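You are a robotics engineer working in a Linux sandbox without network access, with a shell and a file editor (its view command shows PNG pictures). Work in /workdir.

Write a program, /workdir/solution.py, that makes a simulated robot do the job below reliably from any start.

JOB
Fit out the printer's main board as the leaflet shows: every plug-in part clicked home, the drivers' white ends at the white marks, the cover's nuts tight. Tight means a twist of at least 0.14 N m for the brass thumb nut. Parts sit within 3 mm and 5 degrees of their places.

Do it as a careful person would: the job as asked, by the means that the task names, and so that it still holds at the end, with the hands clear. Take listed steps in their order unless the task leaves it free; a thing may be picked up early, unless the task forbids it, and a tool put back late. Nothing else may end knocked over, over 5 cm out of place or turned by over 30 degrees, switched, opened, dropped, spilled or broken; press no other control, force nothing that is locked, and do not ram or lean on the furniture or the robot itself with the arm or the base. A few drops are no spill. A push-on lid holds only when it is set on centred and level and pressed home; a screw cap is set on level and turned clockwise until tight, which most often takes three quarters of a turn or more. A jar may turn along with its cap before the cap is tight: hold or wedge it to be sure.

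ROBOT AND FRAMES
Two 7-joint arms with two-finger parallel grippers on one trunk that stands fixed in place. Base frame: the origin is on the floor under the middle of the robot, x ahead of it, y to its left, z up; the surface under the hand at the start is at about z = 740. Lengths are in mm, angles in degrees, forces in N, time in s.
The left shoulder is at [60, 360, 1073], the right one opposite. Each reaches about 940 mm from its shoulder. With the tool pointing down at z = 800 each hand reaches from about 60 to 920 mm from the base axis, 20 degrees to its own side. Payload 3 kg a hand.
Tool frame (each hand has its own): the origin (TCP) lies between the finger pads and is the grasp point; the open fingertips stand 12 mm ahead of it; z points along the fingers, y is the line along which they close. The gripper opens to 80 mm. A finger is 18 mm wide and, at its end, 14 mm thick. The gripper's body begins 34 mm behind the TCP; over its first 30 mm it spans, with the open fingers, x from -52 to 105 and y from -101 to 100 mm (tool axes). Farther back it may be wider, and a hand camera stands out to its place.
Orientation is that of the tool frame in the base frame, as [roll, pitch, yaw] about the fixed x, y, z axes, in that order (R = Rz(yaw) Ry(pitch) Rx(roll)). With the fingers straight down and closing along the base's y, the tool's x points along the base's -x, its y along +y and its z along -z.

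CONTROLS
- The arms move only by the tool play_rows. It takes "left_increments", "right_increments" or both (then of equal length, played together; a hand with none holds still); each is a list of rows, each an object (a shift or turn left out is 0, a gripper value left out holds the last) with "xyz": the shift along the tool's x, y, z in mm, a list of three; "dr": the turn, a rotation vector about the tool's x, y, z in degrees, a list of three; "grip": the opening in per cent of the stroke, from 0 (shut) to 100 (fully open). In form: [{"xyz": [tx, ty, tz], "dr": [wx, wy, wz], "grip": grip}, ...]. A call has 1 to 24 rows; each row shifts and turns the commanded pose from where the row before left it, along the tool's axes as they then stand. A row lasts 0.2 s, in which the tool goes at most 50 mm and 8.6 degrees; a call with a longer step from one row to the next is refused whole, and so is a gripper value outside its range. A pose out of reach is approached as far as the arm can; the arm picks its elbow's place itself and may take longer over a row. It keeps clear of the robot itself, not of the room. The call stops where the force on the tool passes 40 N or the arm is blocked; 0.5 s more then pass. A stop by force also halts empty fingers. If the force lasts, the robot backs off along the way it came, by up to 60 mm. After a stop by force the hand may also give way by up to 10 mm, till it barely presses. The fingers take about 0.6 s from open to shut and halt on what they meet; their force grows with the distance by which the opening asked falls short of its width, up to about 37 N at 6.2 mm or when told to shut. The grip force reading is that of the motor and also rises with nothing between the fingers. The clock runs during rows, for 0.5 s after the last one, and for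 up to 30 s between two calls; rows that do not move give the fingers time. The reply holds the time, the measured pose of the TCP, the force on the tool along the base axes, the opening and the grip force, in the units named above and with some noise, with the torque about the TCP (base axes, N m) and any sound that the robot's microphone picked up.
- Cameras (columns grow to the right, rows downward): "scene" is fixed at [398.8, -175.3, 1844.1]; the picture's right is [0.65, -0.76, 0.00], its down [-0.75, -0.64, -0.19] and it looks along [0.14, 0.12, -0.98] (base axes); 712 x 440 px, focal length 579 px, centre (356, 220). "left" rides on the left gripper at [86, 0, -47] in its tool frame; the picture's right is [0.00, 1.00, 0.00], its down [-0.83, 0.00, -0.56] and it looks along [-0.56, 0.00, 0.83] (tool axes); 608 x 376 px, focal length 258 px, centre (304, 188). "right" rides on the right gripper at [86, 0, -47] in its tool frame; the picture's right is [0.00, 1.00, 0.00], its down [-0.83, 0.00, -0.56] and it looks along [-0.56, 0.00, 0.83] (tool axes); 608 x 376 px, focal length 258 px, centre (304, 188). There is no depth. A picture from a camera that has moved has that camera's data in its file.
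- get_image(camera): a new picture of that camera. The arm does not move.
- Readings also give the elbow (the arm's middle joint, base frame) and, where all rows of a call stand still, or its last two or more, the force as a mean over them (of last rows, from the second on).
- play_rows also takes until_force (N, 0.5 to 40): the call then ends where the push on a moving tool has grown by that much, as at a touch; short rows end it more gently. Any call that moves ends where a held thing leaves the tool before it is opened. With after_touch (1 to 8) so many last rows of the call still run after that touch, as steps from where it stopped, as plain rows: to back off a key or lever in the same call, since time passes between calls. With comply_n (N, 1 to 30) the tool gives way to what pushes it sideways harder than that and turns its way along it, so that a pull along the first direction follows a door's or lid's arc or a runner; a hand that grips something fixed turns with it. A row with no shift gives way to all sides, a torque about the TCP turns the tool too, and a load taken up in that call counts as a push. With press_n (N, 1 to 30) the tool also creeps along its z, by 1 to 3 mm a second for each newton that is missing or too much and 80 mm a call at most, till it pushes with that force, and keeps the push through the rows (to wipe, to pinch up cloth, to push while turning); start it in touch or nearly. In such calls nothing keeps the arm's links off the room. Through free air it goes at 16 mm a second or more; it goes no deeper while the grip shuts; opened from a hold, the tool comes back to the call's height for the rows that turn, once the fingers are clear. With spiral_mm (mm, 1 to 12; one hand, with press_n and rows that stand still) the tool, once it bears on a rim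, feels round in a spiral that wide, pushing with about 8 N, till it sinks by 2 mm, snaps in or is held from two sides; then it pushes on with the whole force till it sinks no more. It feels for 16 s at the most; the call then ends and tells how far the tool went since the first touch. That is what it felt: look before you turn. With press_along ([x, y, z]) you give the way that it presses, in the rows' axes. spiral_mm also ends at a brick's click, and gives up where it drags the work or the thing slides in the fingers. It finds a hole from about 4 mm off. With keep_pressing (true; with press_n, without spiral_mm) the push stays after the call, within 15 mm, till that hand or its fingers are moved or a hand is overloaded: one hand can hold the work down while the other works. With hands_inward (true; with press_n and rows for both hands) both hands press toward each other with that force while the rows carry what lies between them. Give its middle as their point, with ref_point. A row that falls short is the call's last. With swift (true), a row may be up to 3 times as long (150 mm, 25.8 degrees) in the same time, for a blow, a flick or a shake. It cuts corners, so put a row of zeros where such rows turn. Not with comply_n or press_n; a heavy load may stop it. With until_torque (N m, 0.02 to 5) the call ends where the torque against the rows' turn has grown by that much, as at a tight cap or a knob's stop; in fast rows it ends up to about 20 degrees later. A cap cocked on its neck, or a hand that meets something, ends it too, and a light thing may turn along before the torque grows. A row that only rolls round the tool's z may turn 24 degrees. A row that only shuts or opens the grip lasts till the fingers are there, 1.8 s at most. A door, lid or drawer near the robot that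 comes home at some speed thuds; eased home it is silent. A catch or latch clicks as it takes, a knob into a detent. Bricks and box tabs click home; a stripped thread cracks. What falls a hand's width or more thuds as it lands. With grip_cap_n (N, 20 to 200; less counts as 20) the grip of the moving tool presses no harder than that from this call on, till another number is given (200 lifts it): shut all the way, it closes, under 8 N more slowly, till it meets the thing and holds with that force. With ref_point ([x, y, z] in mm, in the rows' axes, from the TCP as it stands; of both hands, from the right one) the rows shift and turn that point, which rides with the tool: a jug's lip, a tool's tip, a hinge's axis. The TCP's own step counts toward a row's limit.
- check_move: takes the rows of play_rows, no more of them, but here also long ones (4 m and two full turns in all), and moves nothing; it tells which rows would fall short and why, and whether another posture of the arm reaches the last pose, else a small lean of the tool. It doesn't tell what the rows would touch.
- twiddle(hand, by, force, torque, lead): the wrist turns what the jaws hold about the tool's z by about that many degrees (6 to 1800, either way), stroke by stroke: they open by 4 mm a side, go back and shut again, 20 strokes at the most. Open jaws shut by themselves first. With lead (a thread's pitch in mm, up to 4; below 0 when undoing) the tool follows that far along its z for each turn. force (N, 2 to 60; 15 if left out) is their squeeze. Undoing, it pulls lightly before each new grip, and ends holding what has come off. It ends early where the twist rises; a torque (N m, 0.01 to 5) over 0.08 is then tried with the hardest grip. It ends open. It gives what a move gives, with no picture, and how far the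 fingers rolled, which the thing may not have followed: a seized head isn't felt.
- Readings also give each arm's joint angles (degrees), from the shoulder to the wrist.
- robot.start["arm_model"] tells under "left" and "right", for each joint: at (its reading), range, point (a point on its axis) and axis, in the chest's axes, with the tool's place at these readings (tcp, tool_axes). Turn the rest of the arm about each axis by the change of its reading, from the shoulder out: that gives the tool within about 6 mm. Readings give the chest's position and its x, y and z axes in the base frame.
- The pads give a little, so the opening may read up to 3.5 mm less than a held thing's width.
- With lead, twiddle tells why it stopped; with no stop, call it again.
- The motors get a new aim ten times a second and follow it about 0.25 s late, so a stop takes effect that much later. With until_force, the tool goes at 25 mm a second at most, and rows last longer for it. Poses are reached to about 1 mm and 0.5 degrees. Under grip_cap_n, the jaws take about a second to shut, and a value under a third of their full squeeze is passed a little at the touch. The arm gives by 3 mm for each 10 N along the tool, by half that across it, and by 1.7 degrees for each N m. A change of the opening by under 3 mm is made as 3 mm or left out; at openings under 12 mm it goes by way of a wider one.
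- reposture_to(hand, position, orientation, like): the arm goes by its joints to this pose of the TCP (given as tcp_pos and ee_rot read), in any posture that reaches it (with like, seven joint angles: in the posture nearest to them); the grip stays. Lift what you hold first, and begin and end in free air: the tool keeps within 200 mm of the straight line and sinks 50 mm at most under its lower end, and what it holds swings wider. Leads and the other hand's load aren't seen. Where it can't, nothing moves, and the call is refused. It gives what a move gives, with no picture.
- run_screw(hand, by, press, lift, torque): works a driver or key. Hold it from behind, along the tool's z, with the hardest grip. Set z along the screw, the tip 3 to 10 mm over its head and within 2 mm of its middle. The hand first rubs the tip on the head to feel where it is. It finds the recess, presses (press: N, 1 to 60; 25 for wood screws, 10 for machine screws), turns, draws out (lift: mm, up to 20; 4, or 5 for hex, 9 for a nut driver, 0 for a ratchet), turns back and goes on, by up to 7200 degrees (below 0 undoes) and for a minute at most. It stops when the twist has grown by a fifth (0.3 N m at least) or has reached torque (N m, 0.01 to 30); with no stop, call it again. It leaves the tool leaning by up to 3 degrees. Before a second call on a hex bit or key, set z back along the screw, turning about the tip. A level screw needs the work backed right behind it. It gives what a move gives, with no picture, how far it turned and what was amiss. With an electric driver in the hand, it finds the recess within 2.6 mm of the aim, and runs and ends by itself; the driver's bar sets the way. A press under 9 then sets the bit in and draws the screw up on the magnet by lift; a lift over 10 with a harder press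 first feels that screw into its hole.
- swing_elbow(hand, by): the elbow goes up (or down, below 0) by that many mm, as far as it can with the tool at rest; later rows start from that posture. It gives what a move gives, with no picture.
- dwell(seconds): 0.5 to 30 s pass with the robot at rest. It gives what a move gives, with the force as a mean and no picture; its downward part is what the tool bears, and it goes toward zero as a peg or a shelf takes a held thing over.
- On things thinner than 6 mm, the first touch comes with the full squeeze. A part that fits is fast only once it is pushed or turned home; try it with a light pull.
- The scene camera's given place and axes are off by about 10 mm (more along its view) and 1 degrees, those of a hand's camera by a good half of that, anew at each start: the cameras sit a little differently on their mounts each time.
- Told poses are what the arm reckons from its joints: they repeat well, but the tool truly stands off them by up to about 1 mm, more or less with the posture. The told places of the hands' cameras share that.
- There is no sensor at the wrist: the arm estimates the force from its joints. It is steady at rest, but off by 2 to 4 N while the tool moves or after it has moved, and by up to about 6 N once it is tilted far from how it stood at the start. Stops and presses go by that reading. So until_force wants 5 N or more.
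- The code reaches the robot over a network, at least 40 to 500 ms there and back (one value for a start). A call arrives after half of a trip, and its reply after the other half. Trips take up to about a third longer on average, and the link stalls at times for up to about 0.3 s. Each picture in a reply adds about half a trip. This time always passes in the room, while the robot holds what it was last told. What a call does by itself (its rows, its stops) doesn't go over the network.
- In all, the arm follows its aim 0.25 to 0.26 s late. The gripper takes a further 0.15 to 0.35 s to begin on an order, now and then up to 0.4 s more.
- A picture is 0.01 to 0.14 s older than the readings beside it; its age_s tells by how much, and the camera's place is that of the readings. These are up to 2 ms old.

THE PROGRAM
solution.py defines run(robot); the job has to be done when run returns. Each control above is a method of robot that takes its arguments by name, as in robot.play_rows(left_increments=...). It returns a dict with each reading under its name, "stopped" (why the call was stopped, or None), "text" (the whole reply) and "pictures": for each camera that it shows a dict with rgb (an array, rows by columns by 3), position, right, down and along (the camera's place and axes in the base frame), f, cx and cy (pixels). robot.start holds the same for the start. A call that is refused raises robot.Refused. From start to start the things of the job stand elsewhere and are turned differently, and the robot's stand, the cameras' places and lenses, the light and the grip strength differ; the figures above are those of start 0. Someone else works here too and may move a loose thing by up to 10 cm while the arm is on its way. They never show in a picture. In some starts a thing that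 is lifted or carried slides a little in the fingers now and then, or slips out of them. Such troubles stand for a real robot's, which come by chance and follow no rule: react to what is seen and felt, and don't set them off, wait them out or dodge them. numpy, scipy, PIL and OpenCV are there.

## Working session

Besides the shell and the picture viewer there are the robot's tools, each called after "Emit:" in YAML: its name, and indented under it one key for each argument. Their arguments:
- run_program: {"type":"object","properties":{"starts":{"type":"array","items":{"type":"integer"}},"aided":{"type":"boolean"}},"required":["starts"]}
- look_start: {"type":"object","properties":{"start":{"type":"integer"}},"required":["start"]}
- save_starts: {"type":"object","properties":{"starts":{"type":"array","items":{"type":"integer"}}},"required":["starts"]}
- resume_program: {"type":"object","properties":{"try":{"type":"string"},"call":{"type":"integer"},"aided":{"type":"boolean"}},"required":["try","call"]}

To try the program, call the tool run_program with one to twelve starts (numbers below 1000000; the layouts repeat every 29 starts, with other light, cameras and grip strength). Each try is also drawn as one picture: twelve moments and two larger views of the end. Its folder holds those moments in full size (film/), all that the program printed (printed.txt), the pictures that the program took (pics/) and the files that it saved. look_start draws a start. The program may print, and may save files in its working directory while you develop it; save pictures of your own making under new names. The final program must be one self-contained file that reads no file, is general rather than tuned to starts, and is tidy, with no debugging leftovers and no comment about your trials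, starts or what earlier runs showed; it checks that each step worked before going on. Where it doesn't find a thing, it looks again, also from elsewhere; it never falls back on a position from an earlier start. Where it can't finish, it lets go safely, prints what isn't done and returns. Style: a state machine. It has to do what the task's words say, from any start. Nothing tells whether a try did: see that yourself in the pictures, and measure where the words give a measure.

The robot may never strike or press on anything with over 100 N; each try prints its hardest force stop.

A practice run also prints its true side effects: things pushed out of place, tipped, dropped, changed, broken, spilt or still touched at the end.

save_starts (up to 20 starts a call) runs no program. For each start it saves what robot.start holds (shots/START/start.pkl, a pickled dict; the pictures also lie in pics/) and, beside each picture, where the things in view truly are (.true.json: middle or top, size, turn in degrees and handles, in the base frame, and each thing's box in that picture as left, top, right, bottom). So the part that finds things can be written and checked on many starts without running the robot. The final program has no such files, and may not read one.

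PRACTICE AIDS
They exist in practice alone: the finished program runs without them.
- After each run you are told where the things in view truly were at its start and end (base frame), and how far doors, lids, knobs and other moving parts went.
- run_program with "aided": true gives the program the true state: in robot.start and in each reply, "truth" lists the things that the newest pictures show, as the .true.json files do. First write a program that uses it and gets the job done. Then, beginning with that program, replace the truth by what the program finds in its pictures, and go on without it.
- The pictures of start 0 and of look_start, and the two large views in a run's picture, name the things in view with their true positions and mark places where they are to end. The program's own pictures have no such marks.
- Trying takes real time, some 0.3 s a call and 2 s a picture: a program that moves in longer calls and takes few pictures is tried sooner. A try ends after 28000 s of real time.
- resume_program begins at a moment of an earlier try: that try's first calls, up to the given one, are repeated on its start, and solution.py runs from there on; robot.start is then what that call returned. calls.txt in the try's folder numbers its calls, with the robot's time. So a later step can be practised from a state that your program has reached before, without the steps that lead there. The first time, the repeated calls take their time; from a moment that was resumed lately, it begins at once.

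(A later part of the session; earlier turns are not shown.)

```bash
cd /workdir && cat src/b3_scene.py src/b4_world.py
```

```text
# ---------------------------------------------------------------------------------------------
# Finding things in pictures
# ---------------------------------------------------------------------------------------------

TABLE_ABOUT = 740.0


def from_above(views, corner, size, z, cell, blur):
    """The mean evidence for each colour on a level plane, and the plane's points. Rows run along x."""
    x, y = np.meshgrid(*(corner[k] + np.arange(0, size[k], cell) for k in (0, 1)), indexing="ij")
    points = np.stack([x, y, np.full_like(x, z)], -1)
    total, seen = np.zeros(x.shape + (len(GAIN),), np.float32), np.zeros(x.shape, np.float32)
    for view in views:
        cells = view.cells(points)
        total += view.evidence[cells]
        seen += view.clear[cells]
    mean = total / (np.maximum(seen, 2)[..., None] * (GAIN - CLAIM))
    return cv2.blur(mean, tuple(int(side / cell) // 2 * 2 + 1 for side in blur[::-1])), points


def highest(values, points):
    return points[np.unravel_index(np.argmax(values), values.shape)]


def seeing(views, point, count):
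    """The views that have a point nearest to their middle."""
    return sorted(views, key=lambda view: np.linalg.norm(view.pixels(point) - view.centre))[:count]


def find_board(views):
    """The rough pose of the board, or None."""
    maps = [from_above(views, (300, -500), (700, 1000), TABLE_ABOUT + 8, 4.0, (side, side)) for side in (120, 230)]
    middle = highest((maps[0][0] - maps[1][0])[..., GREEN], maps[0][1]) + UP * (BOARD_HEIGHT - 8)
    views = seeing(views, middle, 2)
    place = shift(*middle)
    for yaws, reach, step in ((range(0, 180, 15), 32, 8), (range(0, 360, 180), 8, 4), (range(-9, 10, 3), 6, 3)):
        _, share, place = best_place(BOARD, [turned(place, yaw) for yaw in yaws], views, level_offsets(reach, step))
    return place if share > 0.4 else None


def pad_sightings(arm, views):
    return [(view, PadLines(view.gap), lambda values: inverse(arm.mount @ nudge(values)), np.ones_like(view.clear))
            for view in views]


def calibrate_on_pads(arm, views):
    """Corrects the place of an arm's camera by where it sees the open fingers."""
    mean = cv2.GaussianBlur(np.mean([view.rgb.mean(2) for view in views], 0), (0, 0), 1.5)
    contrast = np.sqrt(np.hypot(*np.gradient(mean)))
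    points = apply(inverse(arm.mount), PadLines(views[0].gap).edges[0][::5])
    offsets = np.array([level_offsets(18, 0.9) + UP * depth for depth in range(-30, 31, 2)])
    scores = [View.sample(contrast, views[0].pixels(points - layer[:, None], np.eye(4))).sum(1) for layer in offsets]
    arm.mount = arm.mount @ shift(*highest(np.array(scores), offsets))
    values, _ = fit_edges(pad_sightings(arm, views), [2, 2, 2, 0.01, 0.01, 0.3], (5.0, 3.0, 2.0))
    arm.mount = arm.mount @ nudge(values)


def calibrate_on_board(arm, views, board):
    """Corrects the aim of an arm's camera; returns the board's pose as this arm reckons it, and the fit."""
    for steps in ((4, 4, 2, 2), (1, 1, 0.5)):
        board = climb(BOARD, board, views, np.eye(3), steps)
        board = best_place(BOARD, [turned(board, yaw) for yaw in range(-4, 5)], views, level_offsets(1, 1))[2]

    def board_before(view):
        return lambda values: inverse(view.camera @ nudge(values)) @ board @ shift(*values[6:9]) @ turn(z=values[9])

    sightings = [(view, BOARD, board_before(view), view.clear) for view in views] + pad_sightings(arm, views)
    values, share = fit_edges(sightings, [2, 2, 2, 1, 1, 1, 5, 5, 5, 2], (7.0, 5.0, 4.0, 3.0, 2.0, 2.0))
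    arm.mount = arm.mount @ nudge(values)
    return board @ shift(*values[6:9]) @ turn(z=values[9]), share


def fit_place(shape, place, views, spreads, reaches, masks=None):
    """Shifts a shape along, and turns it about, the base's axes till its edges fit. Gives its pose and the fit."""
    middle = apply(place, shape.corners).mean(0)

    def moved_by(values):
        return shift(*middle) @ nudge(values) @ shift(*-middle) @ place

    def before(view):
        to_camera = inverse(view.camera)
        return lambda values: to_camera @ moved_by(values)

    masks = masks or [view.clear for view in views]
    values, share = fit_edges([(view, shape, before(view), mask) for view, mask in zip(views, masks)], spreads, reaches)
    return moved_by(values), share


def find_leaflet(views, board):
    """The pose of the leaflet, or None. Behind the board, the table ends at the white margin of its foot."""
    votes, points = from_above(views, board[:2, 3] + (80, -350), (260, 700), board[2, 3] - BOARD_HEIGHT, 2.0, (2, 2))
    pale, middle = votes[..., PALE], np.array(votes.shape[1::-1]) / 2
    lines = []
    for yaw in np.arange(-15.0, 15.1, 0.5):
        to_level = cv2.getRotationMatrix2D(tuple(middle), -yaw, 1.0)
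        level = cv2.warpAffine(pale, to_level, pale.shape[::-1], borderMode=cv2.BORDER_REPLICATE)
        bands = cv2.blur(level, (211, 5))
        steps = bands[5:] - bands[:-5]
        row, column = np.unravel_index(steps.argmax(), steps.shape)
        foot = cv2.invertAffineTransform(to_level) @ (column, row + 2.5, 1)
        lines.append((steps[row, column], yaw, points[0, 0] + 2.0 * np.r_[foot[::-1], 0]))
    step, yaw, foot = max(lines, key=lambda line: line[0])
    return shift(*foot) @ turn(z=yaw) @ LEAFLET_LEAN if step > 0.5 else None


def find_tray(views, board):
    """The pose of the tray, which lies to the left of the board, or None."""
    level = board[2, 3] - BOARD_HEIGHT
    votes, points = from_above(views, board[:2, 3] + (-200, 100), (400, 400), level + 6, 4.0, (100, 170))
    place = at_height(shift(*highest(votes[..., PALE], points)), level)
    views = seeing(views, place[:3, 3], 4)
    for yaws, reach, step in ((range(-40, 41, 10), 24, 8), (range(-6, 7, 2), 6, 3)):
        _, share, place = best_place(TRAY, [turned(place, yaw) for yaw in yaws], views, level_offsets(reach, step))
    return fit_place(TRAY, place, views, [4, 4, 0.1, 0.01, 0.01, 3], (5.0, 3.0, 2.0))[0] if share > 0.3 else None


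class Part:
    """A loose part where it was last seen."""

    def __init__(self, kind, place, score=0.0, share=1.0, fit=0.0):
        self.kind, self.place, self.score, self.share, self.fit = kind, place, score, share, fit

    @property
    def centre(self):
        return apply(self.place, self.kind.middle)

    @property
    def bottom(self):
        return apply(self.place, self.kind.shape.corners)[:, 2].min()

    @property
    def upright(self):
        return self.place[2, 2] > 0.8

    def moved(self, change):
        """The part shifted by a pose's position and turned by its rotation about its own middle."""
        return Part(self.kind, shift(*self.centre) @ change @ shift(*-self.centre) @ self.place)

    def levelled(self):
        """The part turned on to its nearest face, and the angle of that turn."""
        if self.kind.period or abs(self.place[2, 2]) > 0.7:
            axis = np.argmax(abs(self.place[2, :3]))
            upward = self.place[:3, axis] * np.sign(self.place[2, axis])
        else:
            upward = unit(UP - self.place[2, 2] * self.place[:3, 2])
        lean = np.degrees(np.arccos(min(upward[2], 1.0)))
        return self.moved(turn(*lean * unit(np.cross(upward, UP)))), lean

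    def on_floor(self, floor):
        """The part as it comes to rest at a height."""
        level = self.levelled()[0]
        return level.moved(shift(z=floor - level.bottom))

    def stances(self):
        """The poses that the part cannot be told apart in. Lying, a round part has its y level."""
        if self.kind.period:
            return [self.place @ turn(z=angle) for angle in range(0, 360, self.kind.period)]
        if abs(self.place[2, 2]) > 0.7:
            return [self.place @ turn(z=angle) for angle in range(0, 360, 15)]
        place = self.place @ turn(z=heading(self.place[2]))
        ends = [place] + [place @ shift(z=self.kind.size[2]) @ turn(x=180)] * (self.kind is SLEEVE)
        return [end @ turn(z=angle) for end in ends for angle in (0, 180)]


def resting(kind, rotation, point):
    """The pose of a part that is turned in a given way and rests on a point."""
    place = rotation @ shift(*-kind.middle)
    return shift(*point) @ shift(z=-apply(place, kind.shape.corners)[:, 2].min()) @ place


def guesses(kinds, views, point, all_rests):
    """Poses of parts resting near a point, the one that suits the colours best first."""
    found = []
    for kind in kinds:
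        for rest in kind.rests if all_rests else kind.rests[:2]:
            period = kind.period if rest[2, 2] ** 2 > 0.5 else 180 if kind is SLEEVE else 360
            for first in range(0, max(period, 1), 90):
                places = [resting(kind, turn(z=yaw) @ rest, point) for yaw in range(first, first + 90, 18 if period else 90)]
                score, share, place = best_place(kind.rough, places, views, level_offsets(8, 2.7))
                found.append((score, kind, period, place))
    parts = []
    for _, kind, period, place in sorted(found, key=lambda item: -item[0])[:8]:
        options = [(climb(kind.rough, shift(z=rise) @ place, views, np.eye(3)[:2], (2.0, 2.0, 1.0)), 1 - 0.03 * rise)
                   for rise in (0, 3, 6)]
        place, trust = max(options, key=lambda option: agreement(kind.rough, option[0], views)[0] * option[1])
        middle = shift(*apply(place, kind.middle))
        places = [middle @ turn(z=yaw) @ inverse(middle) @ place for yaw in (range(-12, 13, 6) if period else (0,))]
        score, share, place = best_place(kind.shape, places, views, level_offsets(1.0, 1.0))
        parts.append(Part(kind, place, score * trust, share))
    return sorted(parts, key=lambda part: -part.score)


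def settle(part, views, floor):
    """Fits a part to the edges of close pictures; one that lies about flat on its floor is laid on it."""
    kind = part.kind
    place, fit = fit_place(kind.shape, part.place, views, [3, 3, 3, 6, 6, 10], (5.0, 4.0, 3.0, 2.0, 2.0))
    level, lean = Part(kind, place).levelled()
    for drop, leeway in ((floor - level.bottom, 0.1), (0.0, 1.0)) if lean < 12.0 and abs(level.bottom - floor) < 4.0 else ():
        flat, flat_fit = fit_place(kind.shape, shift(z=drop) @ level.place, views, [2, 2, leeway, 0.001, 0.001, 5],
                                   (3.0, 2.0, 2.0))
        if flat_fit > fit - 0.12:
            place, fit = flat, flat_fit
            break
    score, most = agreement(kind.shape, place, views)
    aloft = max(abs(Part(kind, place).bottom - floor) - 1.0, 0.0)
    return Part(kind, place, score[0] * (0.3 + fit) * (1 - 0.02 * aloft), score[0] / most[0], fit)


def find_small_parts(views, corner, size, world, all_rests):
    """The small parts in a rectangle of the table, roughly placed."""
    maps = [from_above(views, corner, size, world.table + height, 3.0, (9, 9)) for height in (4, 11, 18, 28)]
    votes, points = np.max([votes for votes, _ in maps], 0), maps[0][1]
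    found = []
    for colour in filter(world.kinds_of, (RED, ORANGE, YELLOW, GREEN, BLUE)):
        layer = cv2.GaussianBlur(votes[..., colour], (0, 0), 1.0)
        for point in points[(layer > 0.12) & (layer == cv2.dilate(layer, np.ones((7, 7), np.uint8)))]:
            if not world.in_work_area(point):
                continue
            point = np.r_[point[:2], world.floor_at(point)]
            found.append(guesses(world.kinds_of(colour), seeing(views, point, 3), point, all_rests)[0])
    parts, views = [], [view.copy() for view in views]
    for part in sorted(found, key=lambda part: -part.share):
        if share_of(part.kind.shape, part.place, seeing(views, part.centre, 3)) > 0.3 and world.in_work_area(part.centre):
            parts.append(part)
            for view in views:
                view.explain(part.kind.shape.prisms, part.place)
    return parts


def examine(part, views, world):
    """The exact kind and pose of a roughly known small part."""
    point = np.r_[part.centre[:2], world.floor_at(part.centre)]
    options = guesses(world.kinds_of(part.kind.colour), views, point, True)
    return max((settle(option, views, point[2]) for option in options if option.score > 0.6 * options[0].score),
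               key=lambda option: option.score, default=None)


def find_cover(views, corner, size, world):
    """The cover in a rectangle of the table, or None. Its fan shows the place, its clear plate the turn."""
    (inner, points), (outer, _) = (from_above(views, corner, size, world.table + 20, 4.0, (side, side)) for side in (36, 80))
    allowed = world.in_work_area(points) & ~world.over_board(points)
    point = np.r_[highest((inner - outer)[..., DARK] * allowed, points)[:2], world.table]
    views = seeing(views, point, 3)
    places = [shift(*point) @ turn(z=yaw) for yaw in range(0, 90, 6)]
    _, share, place = best_place(COVER.rough, places, views, level_offsets(8, 2))
    fits = [fit_place(COVER.shape, turned(place, yaw), views, [3, 3, 0.3, 0.001, 0.001, 5], (8.0, 5.0, 3.0, 2.0, 2.0))
            for yaw in (-5, 0, 5, 85, 90, 95)]
    place, fit = max(fits, key=lambda result: result[1])
    return Part(COVER, place, share=share, fit=fit) if share > 0.3 and fit > 0.2 else None


def gripped(kind, held):
    """A part in the tool's frame, after the pads have squared and centred it."""
    sideways = turn(x=90)
    place = inverse(sideways) @ Part(kind, sideways @ held).levelled()[0].place
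    points = apply(place, kind.shape.points)
    between = points[(abs(points[:, 0]) < 9.0) & (points[:, 2] < max(11.0, points[:, 2].min() + 1)), 1]
    return Part(kind, shift(y=-(between.min() + between.max()) / 2) @ place if len(between) else place)


def find_in_hand(load, view):
    """A held part, in the tool's frame, as the hand's camera shows it. It may have slid or swung between the pads."""
    kind, to_camera = load.kind, inverse(view.arm.mount)

    def fitted(slide, swing, spreads):
        def slid(values):
            return shift(*values[:3]) @ shift(z=7) @ turn(y=swing + values[3]) @ shift(z=slide - 7) @ load.place

        values, fit = fit_edges([(view, kind.shape, lambda values: to_camera @ slid(values), view.clear)], spreads)
        return Part(kind, slid(values), share=share_of(kind.shape, view.tool @ slid(values), [view]), fit=fit)

    options = [(fitted(slide, 0, [0.01, 0.3, 1.5, 0.01]), 0.1 * (slide != 0)) for slide in (0, -3, 3, 6, 9)]
    options += [(fitted(slide, swing, [0.3, 0.3, 2, 4]), 0.25) for slide in (0, 4) for swing in (-25, -10, 10, 25)]
    return max(options, key=lambda option: option[0].fit + option[0].share - option[1])[0]


def find_offered(part, views, giver):
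    """A part in the fingers of one hand as the other hand's camera shows it."""
    masks = [view.clear * view.without_fingers(giver.tool, giver.gap) for view in views]
    place, fit = fit_place(part.kind.shape, part.place, views, [1.5, 1.5, 1.5, 4, 1, 1], (6.0, 4.0, 3.0, 2.0, 2.0), masks)
    return Part(part.kind, place, share=share_of(part.kind.shape, place, views), fit=fit)


def find_board_again(world, view, load):
    """The pose of the board as a close picture shows it past a held part."""
    mask = view.clear * ~view.silhouette(load.kind.shape.prisms, view.tool @ load.place, 3)
    return fit_place(world.assembly, world.board, [view], [1, 1, 0.02, 0.001, 0.001, 0.02], (4.0, 3.0, 2.0), [mask])[0]


def find_fitted(kind, place, views):
    """A part at or above its seat, as pictures show it."""
    options = []
    for rise in (0, 4, 7, 10):
        found, fit = fit_place(kind.shape, shift(z=rise) @ place, views, [0.3, 0.3, 0.7, 0.1, 0.1, 0.1], (3.0, 2.0, 2.0))
        options.append((Part(kind, found, share=share_of(kind.shape, found, views), fit=fit), 0.15 * (rise != 0)))
    return max(options, key=lambda option: option[0].fit + option[0].share - option[1])[0]


# ---------------------------------------------------------------------------------------------
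# What is known of the table
# ---------------------------------------------------------------------------------------------

class World:
    """The board with what is fitted to it, the tray, the leaflet and the loose parts."""

    def __init__(self, board, views):
        self.board = board
        self.leaflet, self.tray = find_leaflet(views, board), find_tray(views, board)
        if self.leaflet is None:
            self.leaflet = board @ shift(170, 0, -BOARD_HEIGHT) @ LEAFLET_LEAN
        self.assembly, self.parts = BOARD, []
        self.steps = STEPS      # the empty seats, step by step

    @property
    def table(self):
        return self.board[2, 3] - BOARD_HEIGHT

    def add_fitted(self, seat, place):
        self.assembly = Shape(self.assembly.prisms + moved(seat.kind.shape.prisms, place), 3.0)
        self.steps = [[other for other in step if other is not seat] for step in self.steps]

    def kinds_of(self, colour):
        """The kinds of small part of a colour that are still to be fitted."""
        return [step[0].kind for step in self.steps if step and step[0].kind.colour == colour]

    def loose(self, kind):
        return [part for part in self.parts if part.kind is kind]

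    def over_board(self, points):
        return (abs(apply(inverse(self.board), points)[..., :2]) < (70, 95)).all(-1)

    def furniture(self):
        """The shapes and poses of all that is not a loose part."""
        things = [(self.assembly, self.board), (LEAFLET, self.leaflet), (TRAY, self.tray)]
        return [(shape, place) for shape, place in things if place is not None]

    def obstacles(self, centre, without):
        """Points on all things round a place, but for some parts."""
        things = self.furniture() + [(part.kind.rough, part.place) for part in self.parts if part not in without]
        points = np.concatenate([apply(place, shape.points) for shape, place in things])
        distances = np.linalg.norm(points[:, :2] - centre[:2], axis=1)
        return points[distances < 50 + 5 * np.minimum(points[:, 2] - self.table, 25) + 0.5 * (points[:, 2] - self.table)]

    def floor_at(self, point):
        """The height at which a part would rest at a point."""
        levels = [self.table]
        for shape, place in self.furniture():
            for prism in shape.prisms if shape is not LEAFLET else ():
                local = apply(inverse(place), point)[:2]
                if np.ptp(prism.outline, axis=0).min() > 90 and (abs(local) < prism.outline.max(0)).all():
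                    levels.append(place[2, 3] + prism.high)
        return max(levels)

    def before_leaflet(self, point):
        """How far a point of the table lies in front of the leaflet's foot."""
        return (self.leaflet[:2, 3] - point[..., :2]) @ unit(self.leaflet[:2, 0])

    def in_work_area(self, points):
        beside = apply(inverse(self.leaflet), points)[..., 1] > 220
        across = points[..., 1] - self.board[1, 3]
        return (beside | (self.before_leaflet(points) > 2)) & (across > -480) & (across < 590)

    def take_in(self, views, corner, size, close):
        """Replaces what is known of the small parts in a rectangle by what the views show there."""
        for view in views:
            view.explain(self.assembly.prisms, self.board)
        found = find_small_parts(views, corner, size, self, close)

        def in_sight(part):
            inside = (abs(part.centre[:2] - corner - np.divide(size, 2)) < np.divide(size, 2) - 8).all()
            return inside and all(view.clear[view.cells(part.centre)] for view in views) if close else inside

        self.parts = found + [part for part in self.parts if part.kind is COVER or not (
            in_sight(part) or any(apart(part.centre, other.centre) < 10 for other in found))]

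    def find_again(self, expected, views):
        """The part that close views show where one was expected, exactly placed; or None."""
        if expected.kind is COVER:
            cover = find_cover(views, expected.centre[:2] - 130, (260, 260), self)
            self.parts = [part for part in self.parts if part.kind is not COVER] + [cover] * bool(cover)
            return cover if cover and apart(cover.centre, expected.centre) < 30 else None
        rough = min((part for part in self.parts if part.kind.colour == expected.kind.colour),
                    key=lambda part: apart(part.centre, expected.centre), default=None)
        if rough is None or apart(rough.centre, expected.centre) > 30:
            return None
        self.parts.remove(rough)
        exact = examine(rough, views, self)
        if exact is None or exact.share < 0.3:
            return None
        self.parts.append(exact)
        return exact

    def survey(self, views):
        """Finds all loose parts anew."""
        corner = np.array([280.0, self.board[1, 3] - 490])
        size = (720, 1100)
        self.parts = []
        self.take_in(views, corner, size, close=False)
        cover = find_cover(views, corner, size, self)
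        self.parts += [cover] if cover else []
```

```bash
cd /workdir && cat src/c_arm.py src/d_plan.py
```

```text
# ---------------------------------------------------------------------------------------------
# The arms
# ---------------------------------------------------------------------------------------------

STROKE = 80.0
UPPER_ARM, FOREARM, WRIST_OFFSET, HAND_LENGTH = 326.6, 392.8, 88.0, 210.4
FOREARM_CRANK = np.radians(12.1)
ROLL_MIDDLE, ROLL_RANGE = -45.0, 164.0
THREAD_PITCH = 0.8
# From the shoulder, ahead, outward and up: where the upper arm stands upright, and where the hand rests.
UPRIGHT_AT, REST_AT = (460.0, 110.0, -120.0), (560.0, 140.0, -120.0)
REST_JOINTS = [-15.0, 15.0, 0.0, 120.0, 0.0, 45.0, -15.0]


def grip_row(opening):
    return {"grip": float(np.clip(100.0 * opening / STROKE, 0, 100))}


class Arm:
    """One arm with its gripper and camera. It keeps track of the pose that it was last told."""

    def __init__(self, robot, side):
        self.robot, self.side = robot, side
        self.outward = 1.0 if side == "left" else -1.0
        self.reply = robot.start
        self.aim = self.tool
        self.shoulder = np.array(robot.start["arm_model"][side]["point"][0]) + robot.start["chest position"]
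        picture = robot.start["pictures"][side]
        axes = Rotation.from_matrix(np.array([picture["right"], picture["down"], picture["along"]]).T)
        self.mount = inverse(self.tool) @ pose(axes.as_matrix(), picture["position"])
        self.board = None       # the board's pose as this arm reckons it
        self.snapped = False    # whether something was heard to click home

    @property
    def tool(self):
        rotation = Rotation.from_euler("xyz", self.reply[self.side + "_ee_rot"], degrees=True)
        return pose(rotation.as_matrix(), self.reply[self.side + "_tcp_pos"])

    @property
    def gap(self):
        return self.reply[self.side + "_finger_gap"]

    @property
    def joints(self):
        return np.array(self.reply[self.side + "_joint angles"])

    @property
    def wound_up(self):
        """Whether the shoulder has turned far from its plain posture."""
        return abs(self.joints[2]) > 65.0

    @property
    def cramped(self):
        """Whether a joint is at or near its stop."""
        return abs(self.joints[[0, 2, 4]]).max() > 145.0 or self.said("out of reach")

    def said(self, words):
        return words in self.reply["text"]

    def from_shoulder(self, offset):
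        return hand_pose(self.shoulder + np.multiply(offset, (1.0, self.outward, 1.0)))

    def posture(self, tool):
        """The stretch from shoulder to wrist, the wrist's bend and its roll, with the elbow up."""
        along = tool[:3, 2]
        hinge = unit(np.cross(UP, tool[:3, 3] - self.shoulder))
        for _ in range(3):
            offset = unit(np.cross(along, hinge))
            span = tool[:3, 3] - HAND_LENGTH * along - WRIST_OFFSET * offset - self.shoulder
            stretch = np.linalg.norm(span)
            cosine = np.clip((FOREARM ** 2 + stretch ** 2 - UPPER_ARM ** 2) / (2 * FOREARM * stretch), -1, 1)
            droop = np.arccos(cosine) - np.arcsin(span[2] / stretch) + FOREARM_CRANK
            forearm = unit(span * [1, 1, 0]) * np.cos(droop) - UP * np.sin(droop)
            hinge = np.cross(forearm, along) + 0.1 * hinge
            hinge = unit(hinge) * np.sign(hinge @ np.cross(UP, span))
        bend = np.degrees(np.arctan2(np.cross(forearm, along) @ hinge, forearm @ along))
        roll = np.degrees(np.arctan2(offset @ tool[:3, 1], -offset @ tool[:3, 0]))
        return stretch, bend, wrap(-ROLL_MIDDLE * self.outward - roll)

    def slack(self, tool):
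        """How far a pose lies within the arm's reach; below zero it is not to be used."""
        stretch, bend, roll = self.posture(tool)
        return min(708.0 - stretch, stretch - 235.0, 3 * (bend + 12.0), 3 * (ROLL_RANGE - 14.0 - abs(roll)))

    def free_yaw(self, tool):
        """The tool's yaw, counted such that no way between two values passes the wrist's stop."""
        middle = heading(tool[:3, 3] - self.shoulder) + ROLL_MIDDLE * self.outward
        return middle + wrap(yaw_of(tool) - middle)

    def stations(self, start, goal, step):
        """The poses on the way to a goal, one for each row."""
        yaws, pitches = (self.free_yaw(start), self.free_yaw(goal)), (pitch_of(start), pitch_of(goal))
        way = goal[:3, 3] - start[:3, 3]
        angle = np.hypot(yaws[1] - yaws[0], pitches[1] - pitches[0])
        count = int(max(1, np.ceil(np.linalg.norm(way) / step), np.ceil(angle / 7.0)))
        return [hand_pose(start[:3, 3] + way * k / count, np.interp(k, (0, count), yaws), np.interp(k, (0, count), pitches))
                for k in range(1, count)] + [goal]

    def play(self, rows, **options):
        """Plays rows and tells whether they all ran."""
        self.reply = self.robot.play_rows(**{self.side + "_increments": rows}, **options)
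        for row in rows:
            self.aim = self.aim @ nudge([*row.get("xyz", (0, 0, 0)), *row.get("dr", (0, 0, 0))])
        self.snapped |= self.said("snap") or self.said("click")
        done = not self.reply["stopped"] and not self.said("out of reach")
        if not done or "press_n" in options or np.linalg.norm(self.aim[:3, 3] - self.tool[:3, 3]) > 2.5:
            self.aim = self.tool
        return done

    def move(self, *goals, step=45.0, opening=None, **options):
        """Goes through the given poses, with a short rest at each, and takes an opening (mm) at the first."""
        rows, start = [], self.aim
        for goal in goals:
            stations = self.stations(start, goal, step)
            changes = [inverse(one) @ other for one, other in zip([start] + stations, stations)]
            if not rows or not np.allclose(start, goal, atol=1e-3):
                rows += [{"xyz": change[:3, 3].tolist(), "dr": rotation_vector(change).tolist()} for change in changes]
                rows.append({} if opening is None else grip_row(opening))
            start, opening = goal, None
        return all(self.play(rows[k:k + 24], **options) for k in range(0, len(rows), 24))

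    def rise(self, height, step=25.0):
        return self.move(shift(z=height) @ self.aim, step=step)

    def reach(self, goal, **options):
        """Goes to a pose, and makes up for what the arm then misses it by."""
        done = self.move(goal, step=20.0, **options)
        for _ in range(2):
            miss = goal[:3, 3] - self.tool[:3, 3]
            if done and np.linalg.norm(miss) > 0.6:
                done = self.move(shift(*0.8 * miss) @ self.aim)
        return done

    def press(self, force, along, **options):
        """Pushes along a direction of the tool."""
        self.play([{}] * 6, press_n=force, press_along=along.tolist(), **options)

    def twiddle(self, angle, squeeze, torque):
        """Turns a nut between the fingers and tells whether the twist rose to a torque."""
        self.reply = self.robot.twiddle(hand=self.side, by=angle, force=squeeze, torque=torque, lead=THREAD_PITCH)
        self.aim = self.tool
        return self.said("rose to the torque")

    def unwind(self):
        """Rolls the wrist away from its stop."""
        roll = self.joints[6] - ROLL_MIDDLE
        count = int(max(0.0, abs(roll) - 100.0) / 20.0)
        if count:
            self.play([{"dr": [0.0, 0.0, float(20.0 * self.outward * np.sign(roll))]}] * count)

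    def straighten(self):
        """From where the upper arm can stand upright: raises the elbow and goes to rest in the plain posture."""
        rest = self.from_shoulder(REST_AT)
        try:
            self.reply = self.robot.swing_elbow(hand=self.side, by=300)
            self.reply = self.robot.reposture_to(hand=self.side, position=rest[:3, 3].tolist(),
                                                 orientation=[180.0, 0.0, 180.0], like=REST_JOINTS)
        except self.robot.Refused:
            self.move(rest)
        self.aim = self.tool

    def grip(self, opening):
        self.play([grip_row(opening)])

    def look(self):
        return View(self, self.robot.get_image(camera=self.side)["pictures"][self.side])

    def viewpoint(self, target, yaw, pitch, distance):
        """The tool pose that has a point in the middle of the picture, at a given distance."""
        sight = hand_pose((0, 0, 0), yaw, pitch) @ self.mount
        return hand_pose(np.asarray(target) - sight[:3, 3] - distance * sight[:3, 2], yaw, pitch)


# ---------------------------------------------------------------------------------------------
# Planning: where the hand has room, and how a part gets to its seat
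# ---------------------------------------------------------------------------------------------

FINGERTIP = 12.3
LEAST_ROOM = 1.0
CLEAR_HEIGHT = 95.0
RELEASE = 7.0
# Boxes round a finger (y from its pad) and round the rest of the hand (y from its middle), low and high corner.
FINGER_BOXES = np.array([[(-9.2, 0, -5), (9.2, 14.3, FINGERTIP)], [(-10, 0, -14), (10, 21, -5)],
                         [(-11, 4, -34), (11, 27, -14)]])
BODY_BOXES = np.array([[(-23, 0, -103), (23, 105, -32)], [(-55, 0, -83), (0, 20, -40)], [(0, 0, -95), (111, 20, -42)],
                       [(-55, 0, -160), (55, 105, -100)], [(-70, 0, -270), (70, 70, -150)]], float)

# A grasp: the tool's pose, the opening on the way there, the width of the part and its pose in the tool's frame.
Grasp = namedtuple("Grasp", "arm tool opening width held")
# A plan: a grasp, and whether the part then goes to its seat, to the other hand or down at a free spot.
Plan = namedtuple("Plan", "part grasp way cost")
Way = enum.Enum("Way", "TO_SEAT TO_OTHER_HAND ASIDE")


def hand_boxes(opening, width):
    """The boxes of a hand whose fingers close from an opening to a width."""
    return np.concatenate([FINGER_BOXES + [(0, width / 2, 0), (0, opening / 2, 0)], BODY_BOXES])


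def room(tool, boxes, points, rises=(0, 7, 16, 30, 50)):
    """The least distance from points to the hand, at a pose and straight above it."""
    least = 20.0
    for rise in rises:
        local = apply(inverse(shift(z=rise) @ tool), points)
        local[:, 1] = abs(local[:, 1])
        for low, high in boxes:
            near = local[((local > low - least) & (local < high + least)).all(1)]
            if len(near):
                least = min(least, np.linalg.norm(np.maximum(np.maximum(low - near, near - high), 0), axis=1).min())
        if least < LEAST_ROOM:
            break
    return least


def lowest(tool, boxes):
    """The height of the lowest corner of boxes that ride with the tool."""
    return tool[2, 3] + (boxes * tool[2, :3]).min(1).sum(1).min()


def taker_hold(kind, held):
    """The pose, in a part's frame, of the hand that takes it by its top from one that holds it by its foot."""
    turns = [shift(z=kind.split + FINGERTIP + 1.0) @ turn(x=180) @ turn(z=angle) for angle in range(0, 360, 90)]
    spin = turn(z=heading(held[1, :2]) - 90.0) if not kind.period else np.eye(4)
    return min((spin @ option for option in turns), key=lambda option: option[:3, 1] @ held[1, :3])


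def ready_to_fit(kind, held):
    """Whether a part that is held in a given way can go to its seat like that."""
    square = kind is COVER or not kind.period or abs(held[1, 1]) > 0.9
    grip = apply(held, (0, 0, kind.hold))
    return square and held[2, 2] < -0.99 and (abs(grip[::2]) < ((2.5, 3.0) if kind is NUT else (4.5, 6.5))).all()


class Planner:
    def __init__(self, world, arms):
        self.world, self.arms = world, arms

    def other(self, arm):
        return next(other for other in self.arms if other is not arm)

    def route(self, arm, goal, load):
        """Poses that lead to a goal over all that is on the table, clear of the leaflet and within reach."""
        boxes = hand_boxes(STROKE, 0)
        if load:
            corners = apply(load.place, load.kind.shape.corners)
            boxes = np.concatenate([boxes, [(corners.min(0), corners.max(0))]])
        start, end = (shift(z=max(0.0, self.world.table + CLEAR_HEIGHT - lowest(tool, boxes))) @ tool
                      for tool in (arm.aim, goal))
        leaflet = apply(self.world.leaflet, LEAFLET.points)

        def margin(tool):
            return min(arm.slack(tool) + 15.0, room(tool, boxes, leaflet, (0,)), 15.0)

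        def drawn_in(tool, radius):
            inward = (arm.shoulder - tool[:3, 3]) * (1, 1, 0)
            return shift(*unit(inward) * max(0.0, np.linalg.norm(inward) - radius)) @ tool

        routes, enough = [], min(margin(start), margin(end)) - 0.5
        for radius in (1000, 760, 700, 640, 580, 520, 460):
            way = [start, drawn_in(start, radius), drawn_in(end, radius), end]
            tools = itertools.chain(*(arm.stations(one, other, 30.0) for one, other in zip(way, way[1:])))
            routes.append((min(map(margin, tools)), way + [goal]))
            if routes[-1][0] >= enough:
                break
        return max(routes, key=lambda route: route[0])[1]

    def viewpoints(self, arm, part):
        """Two poses side by side from which a hand's camera sees a part well, or None."""
        world, best = self.world, (np.inf, None)
        foot = np.r_[part.centre[:2], world.table]
        points, boxes = world.obstacles(foot, []), hand_boxes(STROKE, 0)
        corners = apply(inverse(world.board) @ part.place, part.kind.rough.corners[::2]) + UP
        height = 150 if part.kind is COVER else 108 + world.floor_at(foot) - world.table
        for swing, pitch, beyond in itertools.product((0, -30, 30, -60, 60, -90, 90), (0, -20), (30, -5, -45, -90)):
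            yaw = heading(foot - arm.shoulder) + swing
            tools = [hand_pose(apply(hand_pose(foot, yaw), (-beyond, side, -height)), yaw, pitch) for side in (-55, 55)]
            cost = abs(swing) / 90 - pitch / 20 + abs(beyond - (-45 if part.kind is COVER else 30)) / 100
            if cost < best[0] and min(arm.slack(tool) for tool in tools) > 0:
                eyes = [(inverse(world.board) @ tool @ arm.mount)[:3, 3] for tool in tools]
                cost += 3 * sum(1 - world.assembly.open_to(corners, eye).mean() for eye in eyes)
                if cost < best[0] and min(room(tool, boxes, points, (0,)) for tool in tools) > 8:
                    best = (cost, tools)
        return best[1] and sorted(best[1], key=lambda tool: apart(tool[:3, 3], arm.aim[:3, 3]))

    def fitting(self, arm, kind, held, seats):
        """A seat for a part that is held in a given way and the part's pose on the board, or None."""
        turns = [turn(z=angle) for angle in range(0, 360, kind.period or 15)]
        options = []
        for seat, spin in itertools.product(seats, turns):
            tool = arm.board @ seat.place @ spin @ inverse(held)
            slack = min(arm.slack(tool), arm.slack(shift(z=70) @ tool))
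            over_board = -unit(seat.place[:2, 3]) @ (inverse(arm.board) @ tool)[:2, 0] * (not kind.period)
            if slack > 0:
                options.append((-min(slack, 90) / 60 - over_board - arm.outward * seat.place[1, 3] / 200, seat, spin, tool))
        width, points = kind.size[:2] @ abs(held[1, :2]) if kind.period else kind.size[1], self.world.obstacles(arm.board[:3, 3], [])
        for _, seat, spin, tool in sorted(options, key=lambda option: option[0]):
            if room(tool, hand_boxes(width + RELEASE, width), points, (0, 15)) > LEAST_ROOM:
                return seat, seat.place @ spin
        return None

    def grasp(self, arm, part, stance, tool, width, points):
        """The grasp at a tool pose, opened as far as there is room, with that room; or None."""
        if min(arm.slack(tool), arm.slack(shift(z=70) @ tool)) < 0 or lowest(tool, BODY_BOXES) < self.world.table:
            return None
        if room(tool, BODY_BOXES, apply(stance, part.kind.rough.points), (0,)) < LEAST_ROOM:
            return None
        for side in (6.0, 4.0, 2.5, 1.6):
            space = room(tool, hand_boxes(width + 2 * side, width), points)
            if space > max(LEAST_ROOM, 0.6 * side):
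                return Grasp(arm, tool, width + 2 * side, width, inverse(tool) @ stance), min(space, side)
        return None

    @staticmethod
    def top_grasps(part):
        """The stances, tool poses and widths that hold a standing part: as for fitting or, inverted, by its foot."""
        kind = part.kind
        hold = shift(z=kind.hold) @ turn(y=180) if part.upright else shift(z=kind.split - 1.0 - FINGERTIP)
        angles = (0, 90) if kind is COVER else (0, 180) if kind is DRIVER else (0,)
        for stance, angle in itertools.product(part.stances(), angles):
            yield stance, squared(stance @ turn(z=angle) @ hold), kind.size[0 if angle % 180 else 1]

    @staticmethod
    def side_grasps(part):
        """The stances, tool poses and widths that hold a lying part by its foot, with the camera on that side."""
        for stance in part.stances():
            point = apply(stance, (0, 0, part.kind.split - 10.0))
            height = max(part.bottom + 0.6, part.centre[2] - 6.0) + FINGERTIP
            tool = hand_pose((*point[:2], height), heading(stance[:3, 2]))
            yield stance, tool, part.kind.size @ abs(tool[:3, 1] @ stance[:3, :3])

    def onward(self, part, seats, arms):
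        """The best plan that takes a part on without first moving it to a free spot, or None."""
        level, lean = part.levelled()
        if lean > 3.0 or part.kind is not seats[0].kind:
            return None
        points, plans = self.world.obstacles(part.centre, [part]), []
        options = list(self.side_grasps(level) if abs(level.place[2, 2]) < 0.5 else self.top_grasps(level))
        for arm in arms:
            fitter, way = (arm, Way.TO_SEAT) if part.upright else (self.other(arm), Way.TO_OTHER_HAND)
            known = {}
            for stance, tool, width in sorted(options, key=lambda option: -min(arm.slack(option[1]), 90)):
                grasp, space = self.grasp(arm, part, stance, tool, width, points) or (None, 0)
                if not grasp:
                    continue
                held = grasp.held if part.upright else inverse(taker_hold(part.kind, grasp.held))
                key = tuple(np.round(held[1, :3]))
                if key not in known:
                    known[key] = self.fitting(fitter, part.kind, held, seats)
                if known[key] or not part.upright and not ready_to_fit(part.kind, held):
                    plans.append(Plan(part, grasp, way, 6 - space + apart(arm.shoulder, part.centre) / 300))
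                    if space >= 6:
                        break
        return min(plans, key=lambda plan: plan.cost, default=None)

    def any_grasps(self, part, points, arms):
        """Every way of picking a part up with its cost, the plainest first."""
        kind, closings = part.kind, {}
        middle = apply(part.place, (0, 0, kind.size[2] / 2))
        low = part.bottom + (max(kind.hold - 15.0, 2.0) if part.upright else 0.6)
        heights = (max(low, part.centre[2] - 7.0), max(low, part.centre[2] - 2.0) + 1.5)
        for askew, stance, axis, sign in itertools.product((0, 22, -22), part.stances(), range(3), (1, -1)):
            if abs(stance[2, axis]) < 0.6:
                yaw = (heading(sign * stance[:3, axis]) - 90 + askew) % 360
                closings.setdefault(yaw // 15, (abs(askew) / 3 + 4 * abs(stance[2, axis]), stance, yaw))
        options = [(cost + abs(pitch) / 15 + abs(slide) / 4 + (height > heights[0]) + apart(arm.shoulder, middle) / 300,
                    arm, stance, yaw, pitch, slide, height)
                   for (cost, stance, yaw), arm, pitch, slide, height in itertools.product(
                       closings.values(), arms, (0, 14, -14, 27, -27, 40, -40), (0, 4, -4, 8, -8, 15, -15), heights)]
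        for cost, arm, stance, yaw, pitch, slide, height in sorted(options, key=lambda option: option[0]):
            length, width, _ = abs(turn(z=-yaw) @ stance)[:3, :3] @ kind.size
            if abs(slide) < length / 2 + 2:
                tool = hand_pose(apply(hand_pose(middle, yaw), (slide, 0, 0)), yaw, pitch) @ shift(z=-5.0)
                tool = shift(z=height - lowest(tool, FINGER_BOXES[:1])) @ tool
                found = self.grasp(arm, part, stance, tool, width, points)
                if found:
                    yield found[0], cost + 6 - found[1]

    def aside(self, part, arms):
        """The best plan that moves a part to a free spot, or None."""
        grasps = itertools.islice(self.any_grasps(part, self.world.obstacles(part.centre, [part]), arms), 12)
        return min((Plan(part, grasp, Way.ASIDE, cost) for grasp, cost in grasps), key=lambda plan: plan.cost, default=None)

    def can_be_picked(self, part, points):
        return next(self.any_grasps(part, points, self.arms), None) is not None

    def in_the_way(self, parts):
        """The loose parts that keep the hand from one of the given ones."""
        return [other for part in parts for other in self.world.parts
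                if other is not part and apart(other.centre, part.centre) < 130
                and self.can_be_picked(part, self.world.obstacles(part.centre, [part, other]))]

    def shut_in_by(self, seat):
        """The loose parts that the hand could not get at once a seat is filled."""
        fitted = apply(self.world.board @ seat.place, seat.kind.rough.points)
        return [part for part in self.world.parts if part.kind is not seat.kind and apart(part.centre, fitted.mean(0)) < 220
                and not self.can_be_picked(part, np.r_[self.world.obstacles(part.centre, [part]), fitted])]

    def choose(self, seats, seen, arm):
        """The next move towards filling some seats, or None. A part that an arm has just seen comes first."""
        def onward(part, arms):
            return self.onward(part, seats, arms)

        def choices():
            strays = [part for part in self.world.parts if self.world.over_board(part.centre)]
            yield strays, onward
            yield strays, self.aside
            yield self.shut_in_by(seats[0]) if seats[0].kind is COVER else [], self.aside
            yield self.world.loose(seats[0].kind), onward
            yield self.world.loose(seats[0].kind), self.aside
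            yield self.in_the_way(self.world.loose(seats[0].kind)), self.aside

        for parts, planning in choices():
            plan = planning(seen, [arm]) if seen in parts else None
            plan = plan or min(filter(None, (planning(part, self.arms) for part in parts)),
                               key=lambda plan: plan.cost, default=None)
            if plan:
                return plan
        return None

    def spot(self, arm, load, seats):
        """The tool pose that sets a held part down in the open, best such that it can go on from there; or None."""
        world, fallback = self.world, None
        pitch = min(range(-40, 46), key=lambda pitch: abs(pitch) / 50
                    + Part(load.kind, hand_pose((0, 0, 0), 0, pitch) @ load.place).levelled()[1])
        boxes = hand_boxes(arm.gap + 12, arm.gap)
        need = 150 if load.kind is COVER else 50
        sites = itertools.product(world.board[0, 3] - np.arange(130, 330, 35), world.board[1, 3] + np.arange(-350, 400, 50))
        for site in sorted(sites, key=lambda site: apart(site, (480, 0)))[:70]:
            points = world.obstacles(np.array(site), [])
            if site[0] < 330 or np.linalg.norm(points[:, :2] - site, axis=1).min(initial=np.inf) < need:
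                continue
            for yaw in sorted(range(0, 360, 20), key=lambda yaw: abs(wrap(yaw - yaw_of(arm.aim)))):
                tool = hand_pose((*site, 0), yaw, pitch)
                low = min(Part(load.kind, tool @ load.place).bottom, lowest(tool, boxes) - 0.3)
                tool = shift(z=world.table + 0.3 - low) @ tool
                if min(arm.slack(tool), arm.slack(shift(z=70) @ tool)) < 10 or room(tool, boxes, points) < 5:
                    continue
                fallback = tool if fallback is None else fallback
                part = Part(load.kind, tool @ load.place).on_floor(world.table)
                if not seats or load.kind is not seats[0].kind or self.onward(part, seats, self.arms):
                    return tool
        return fallback
```

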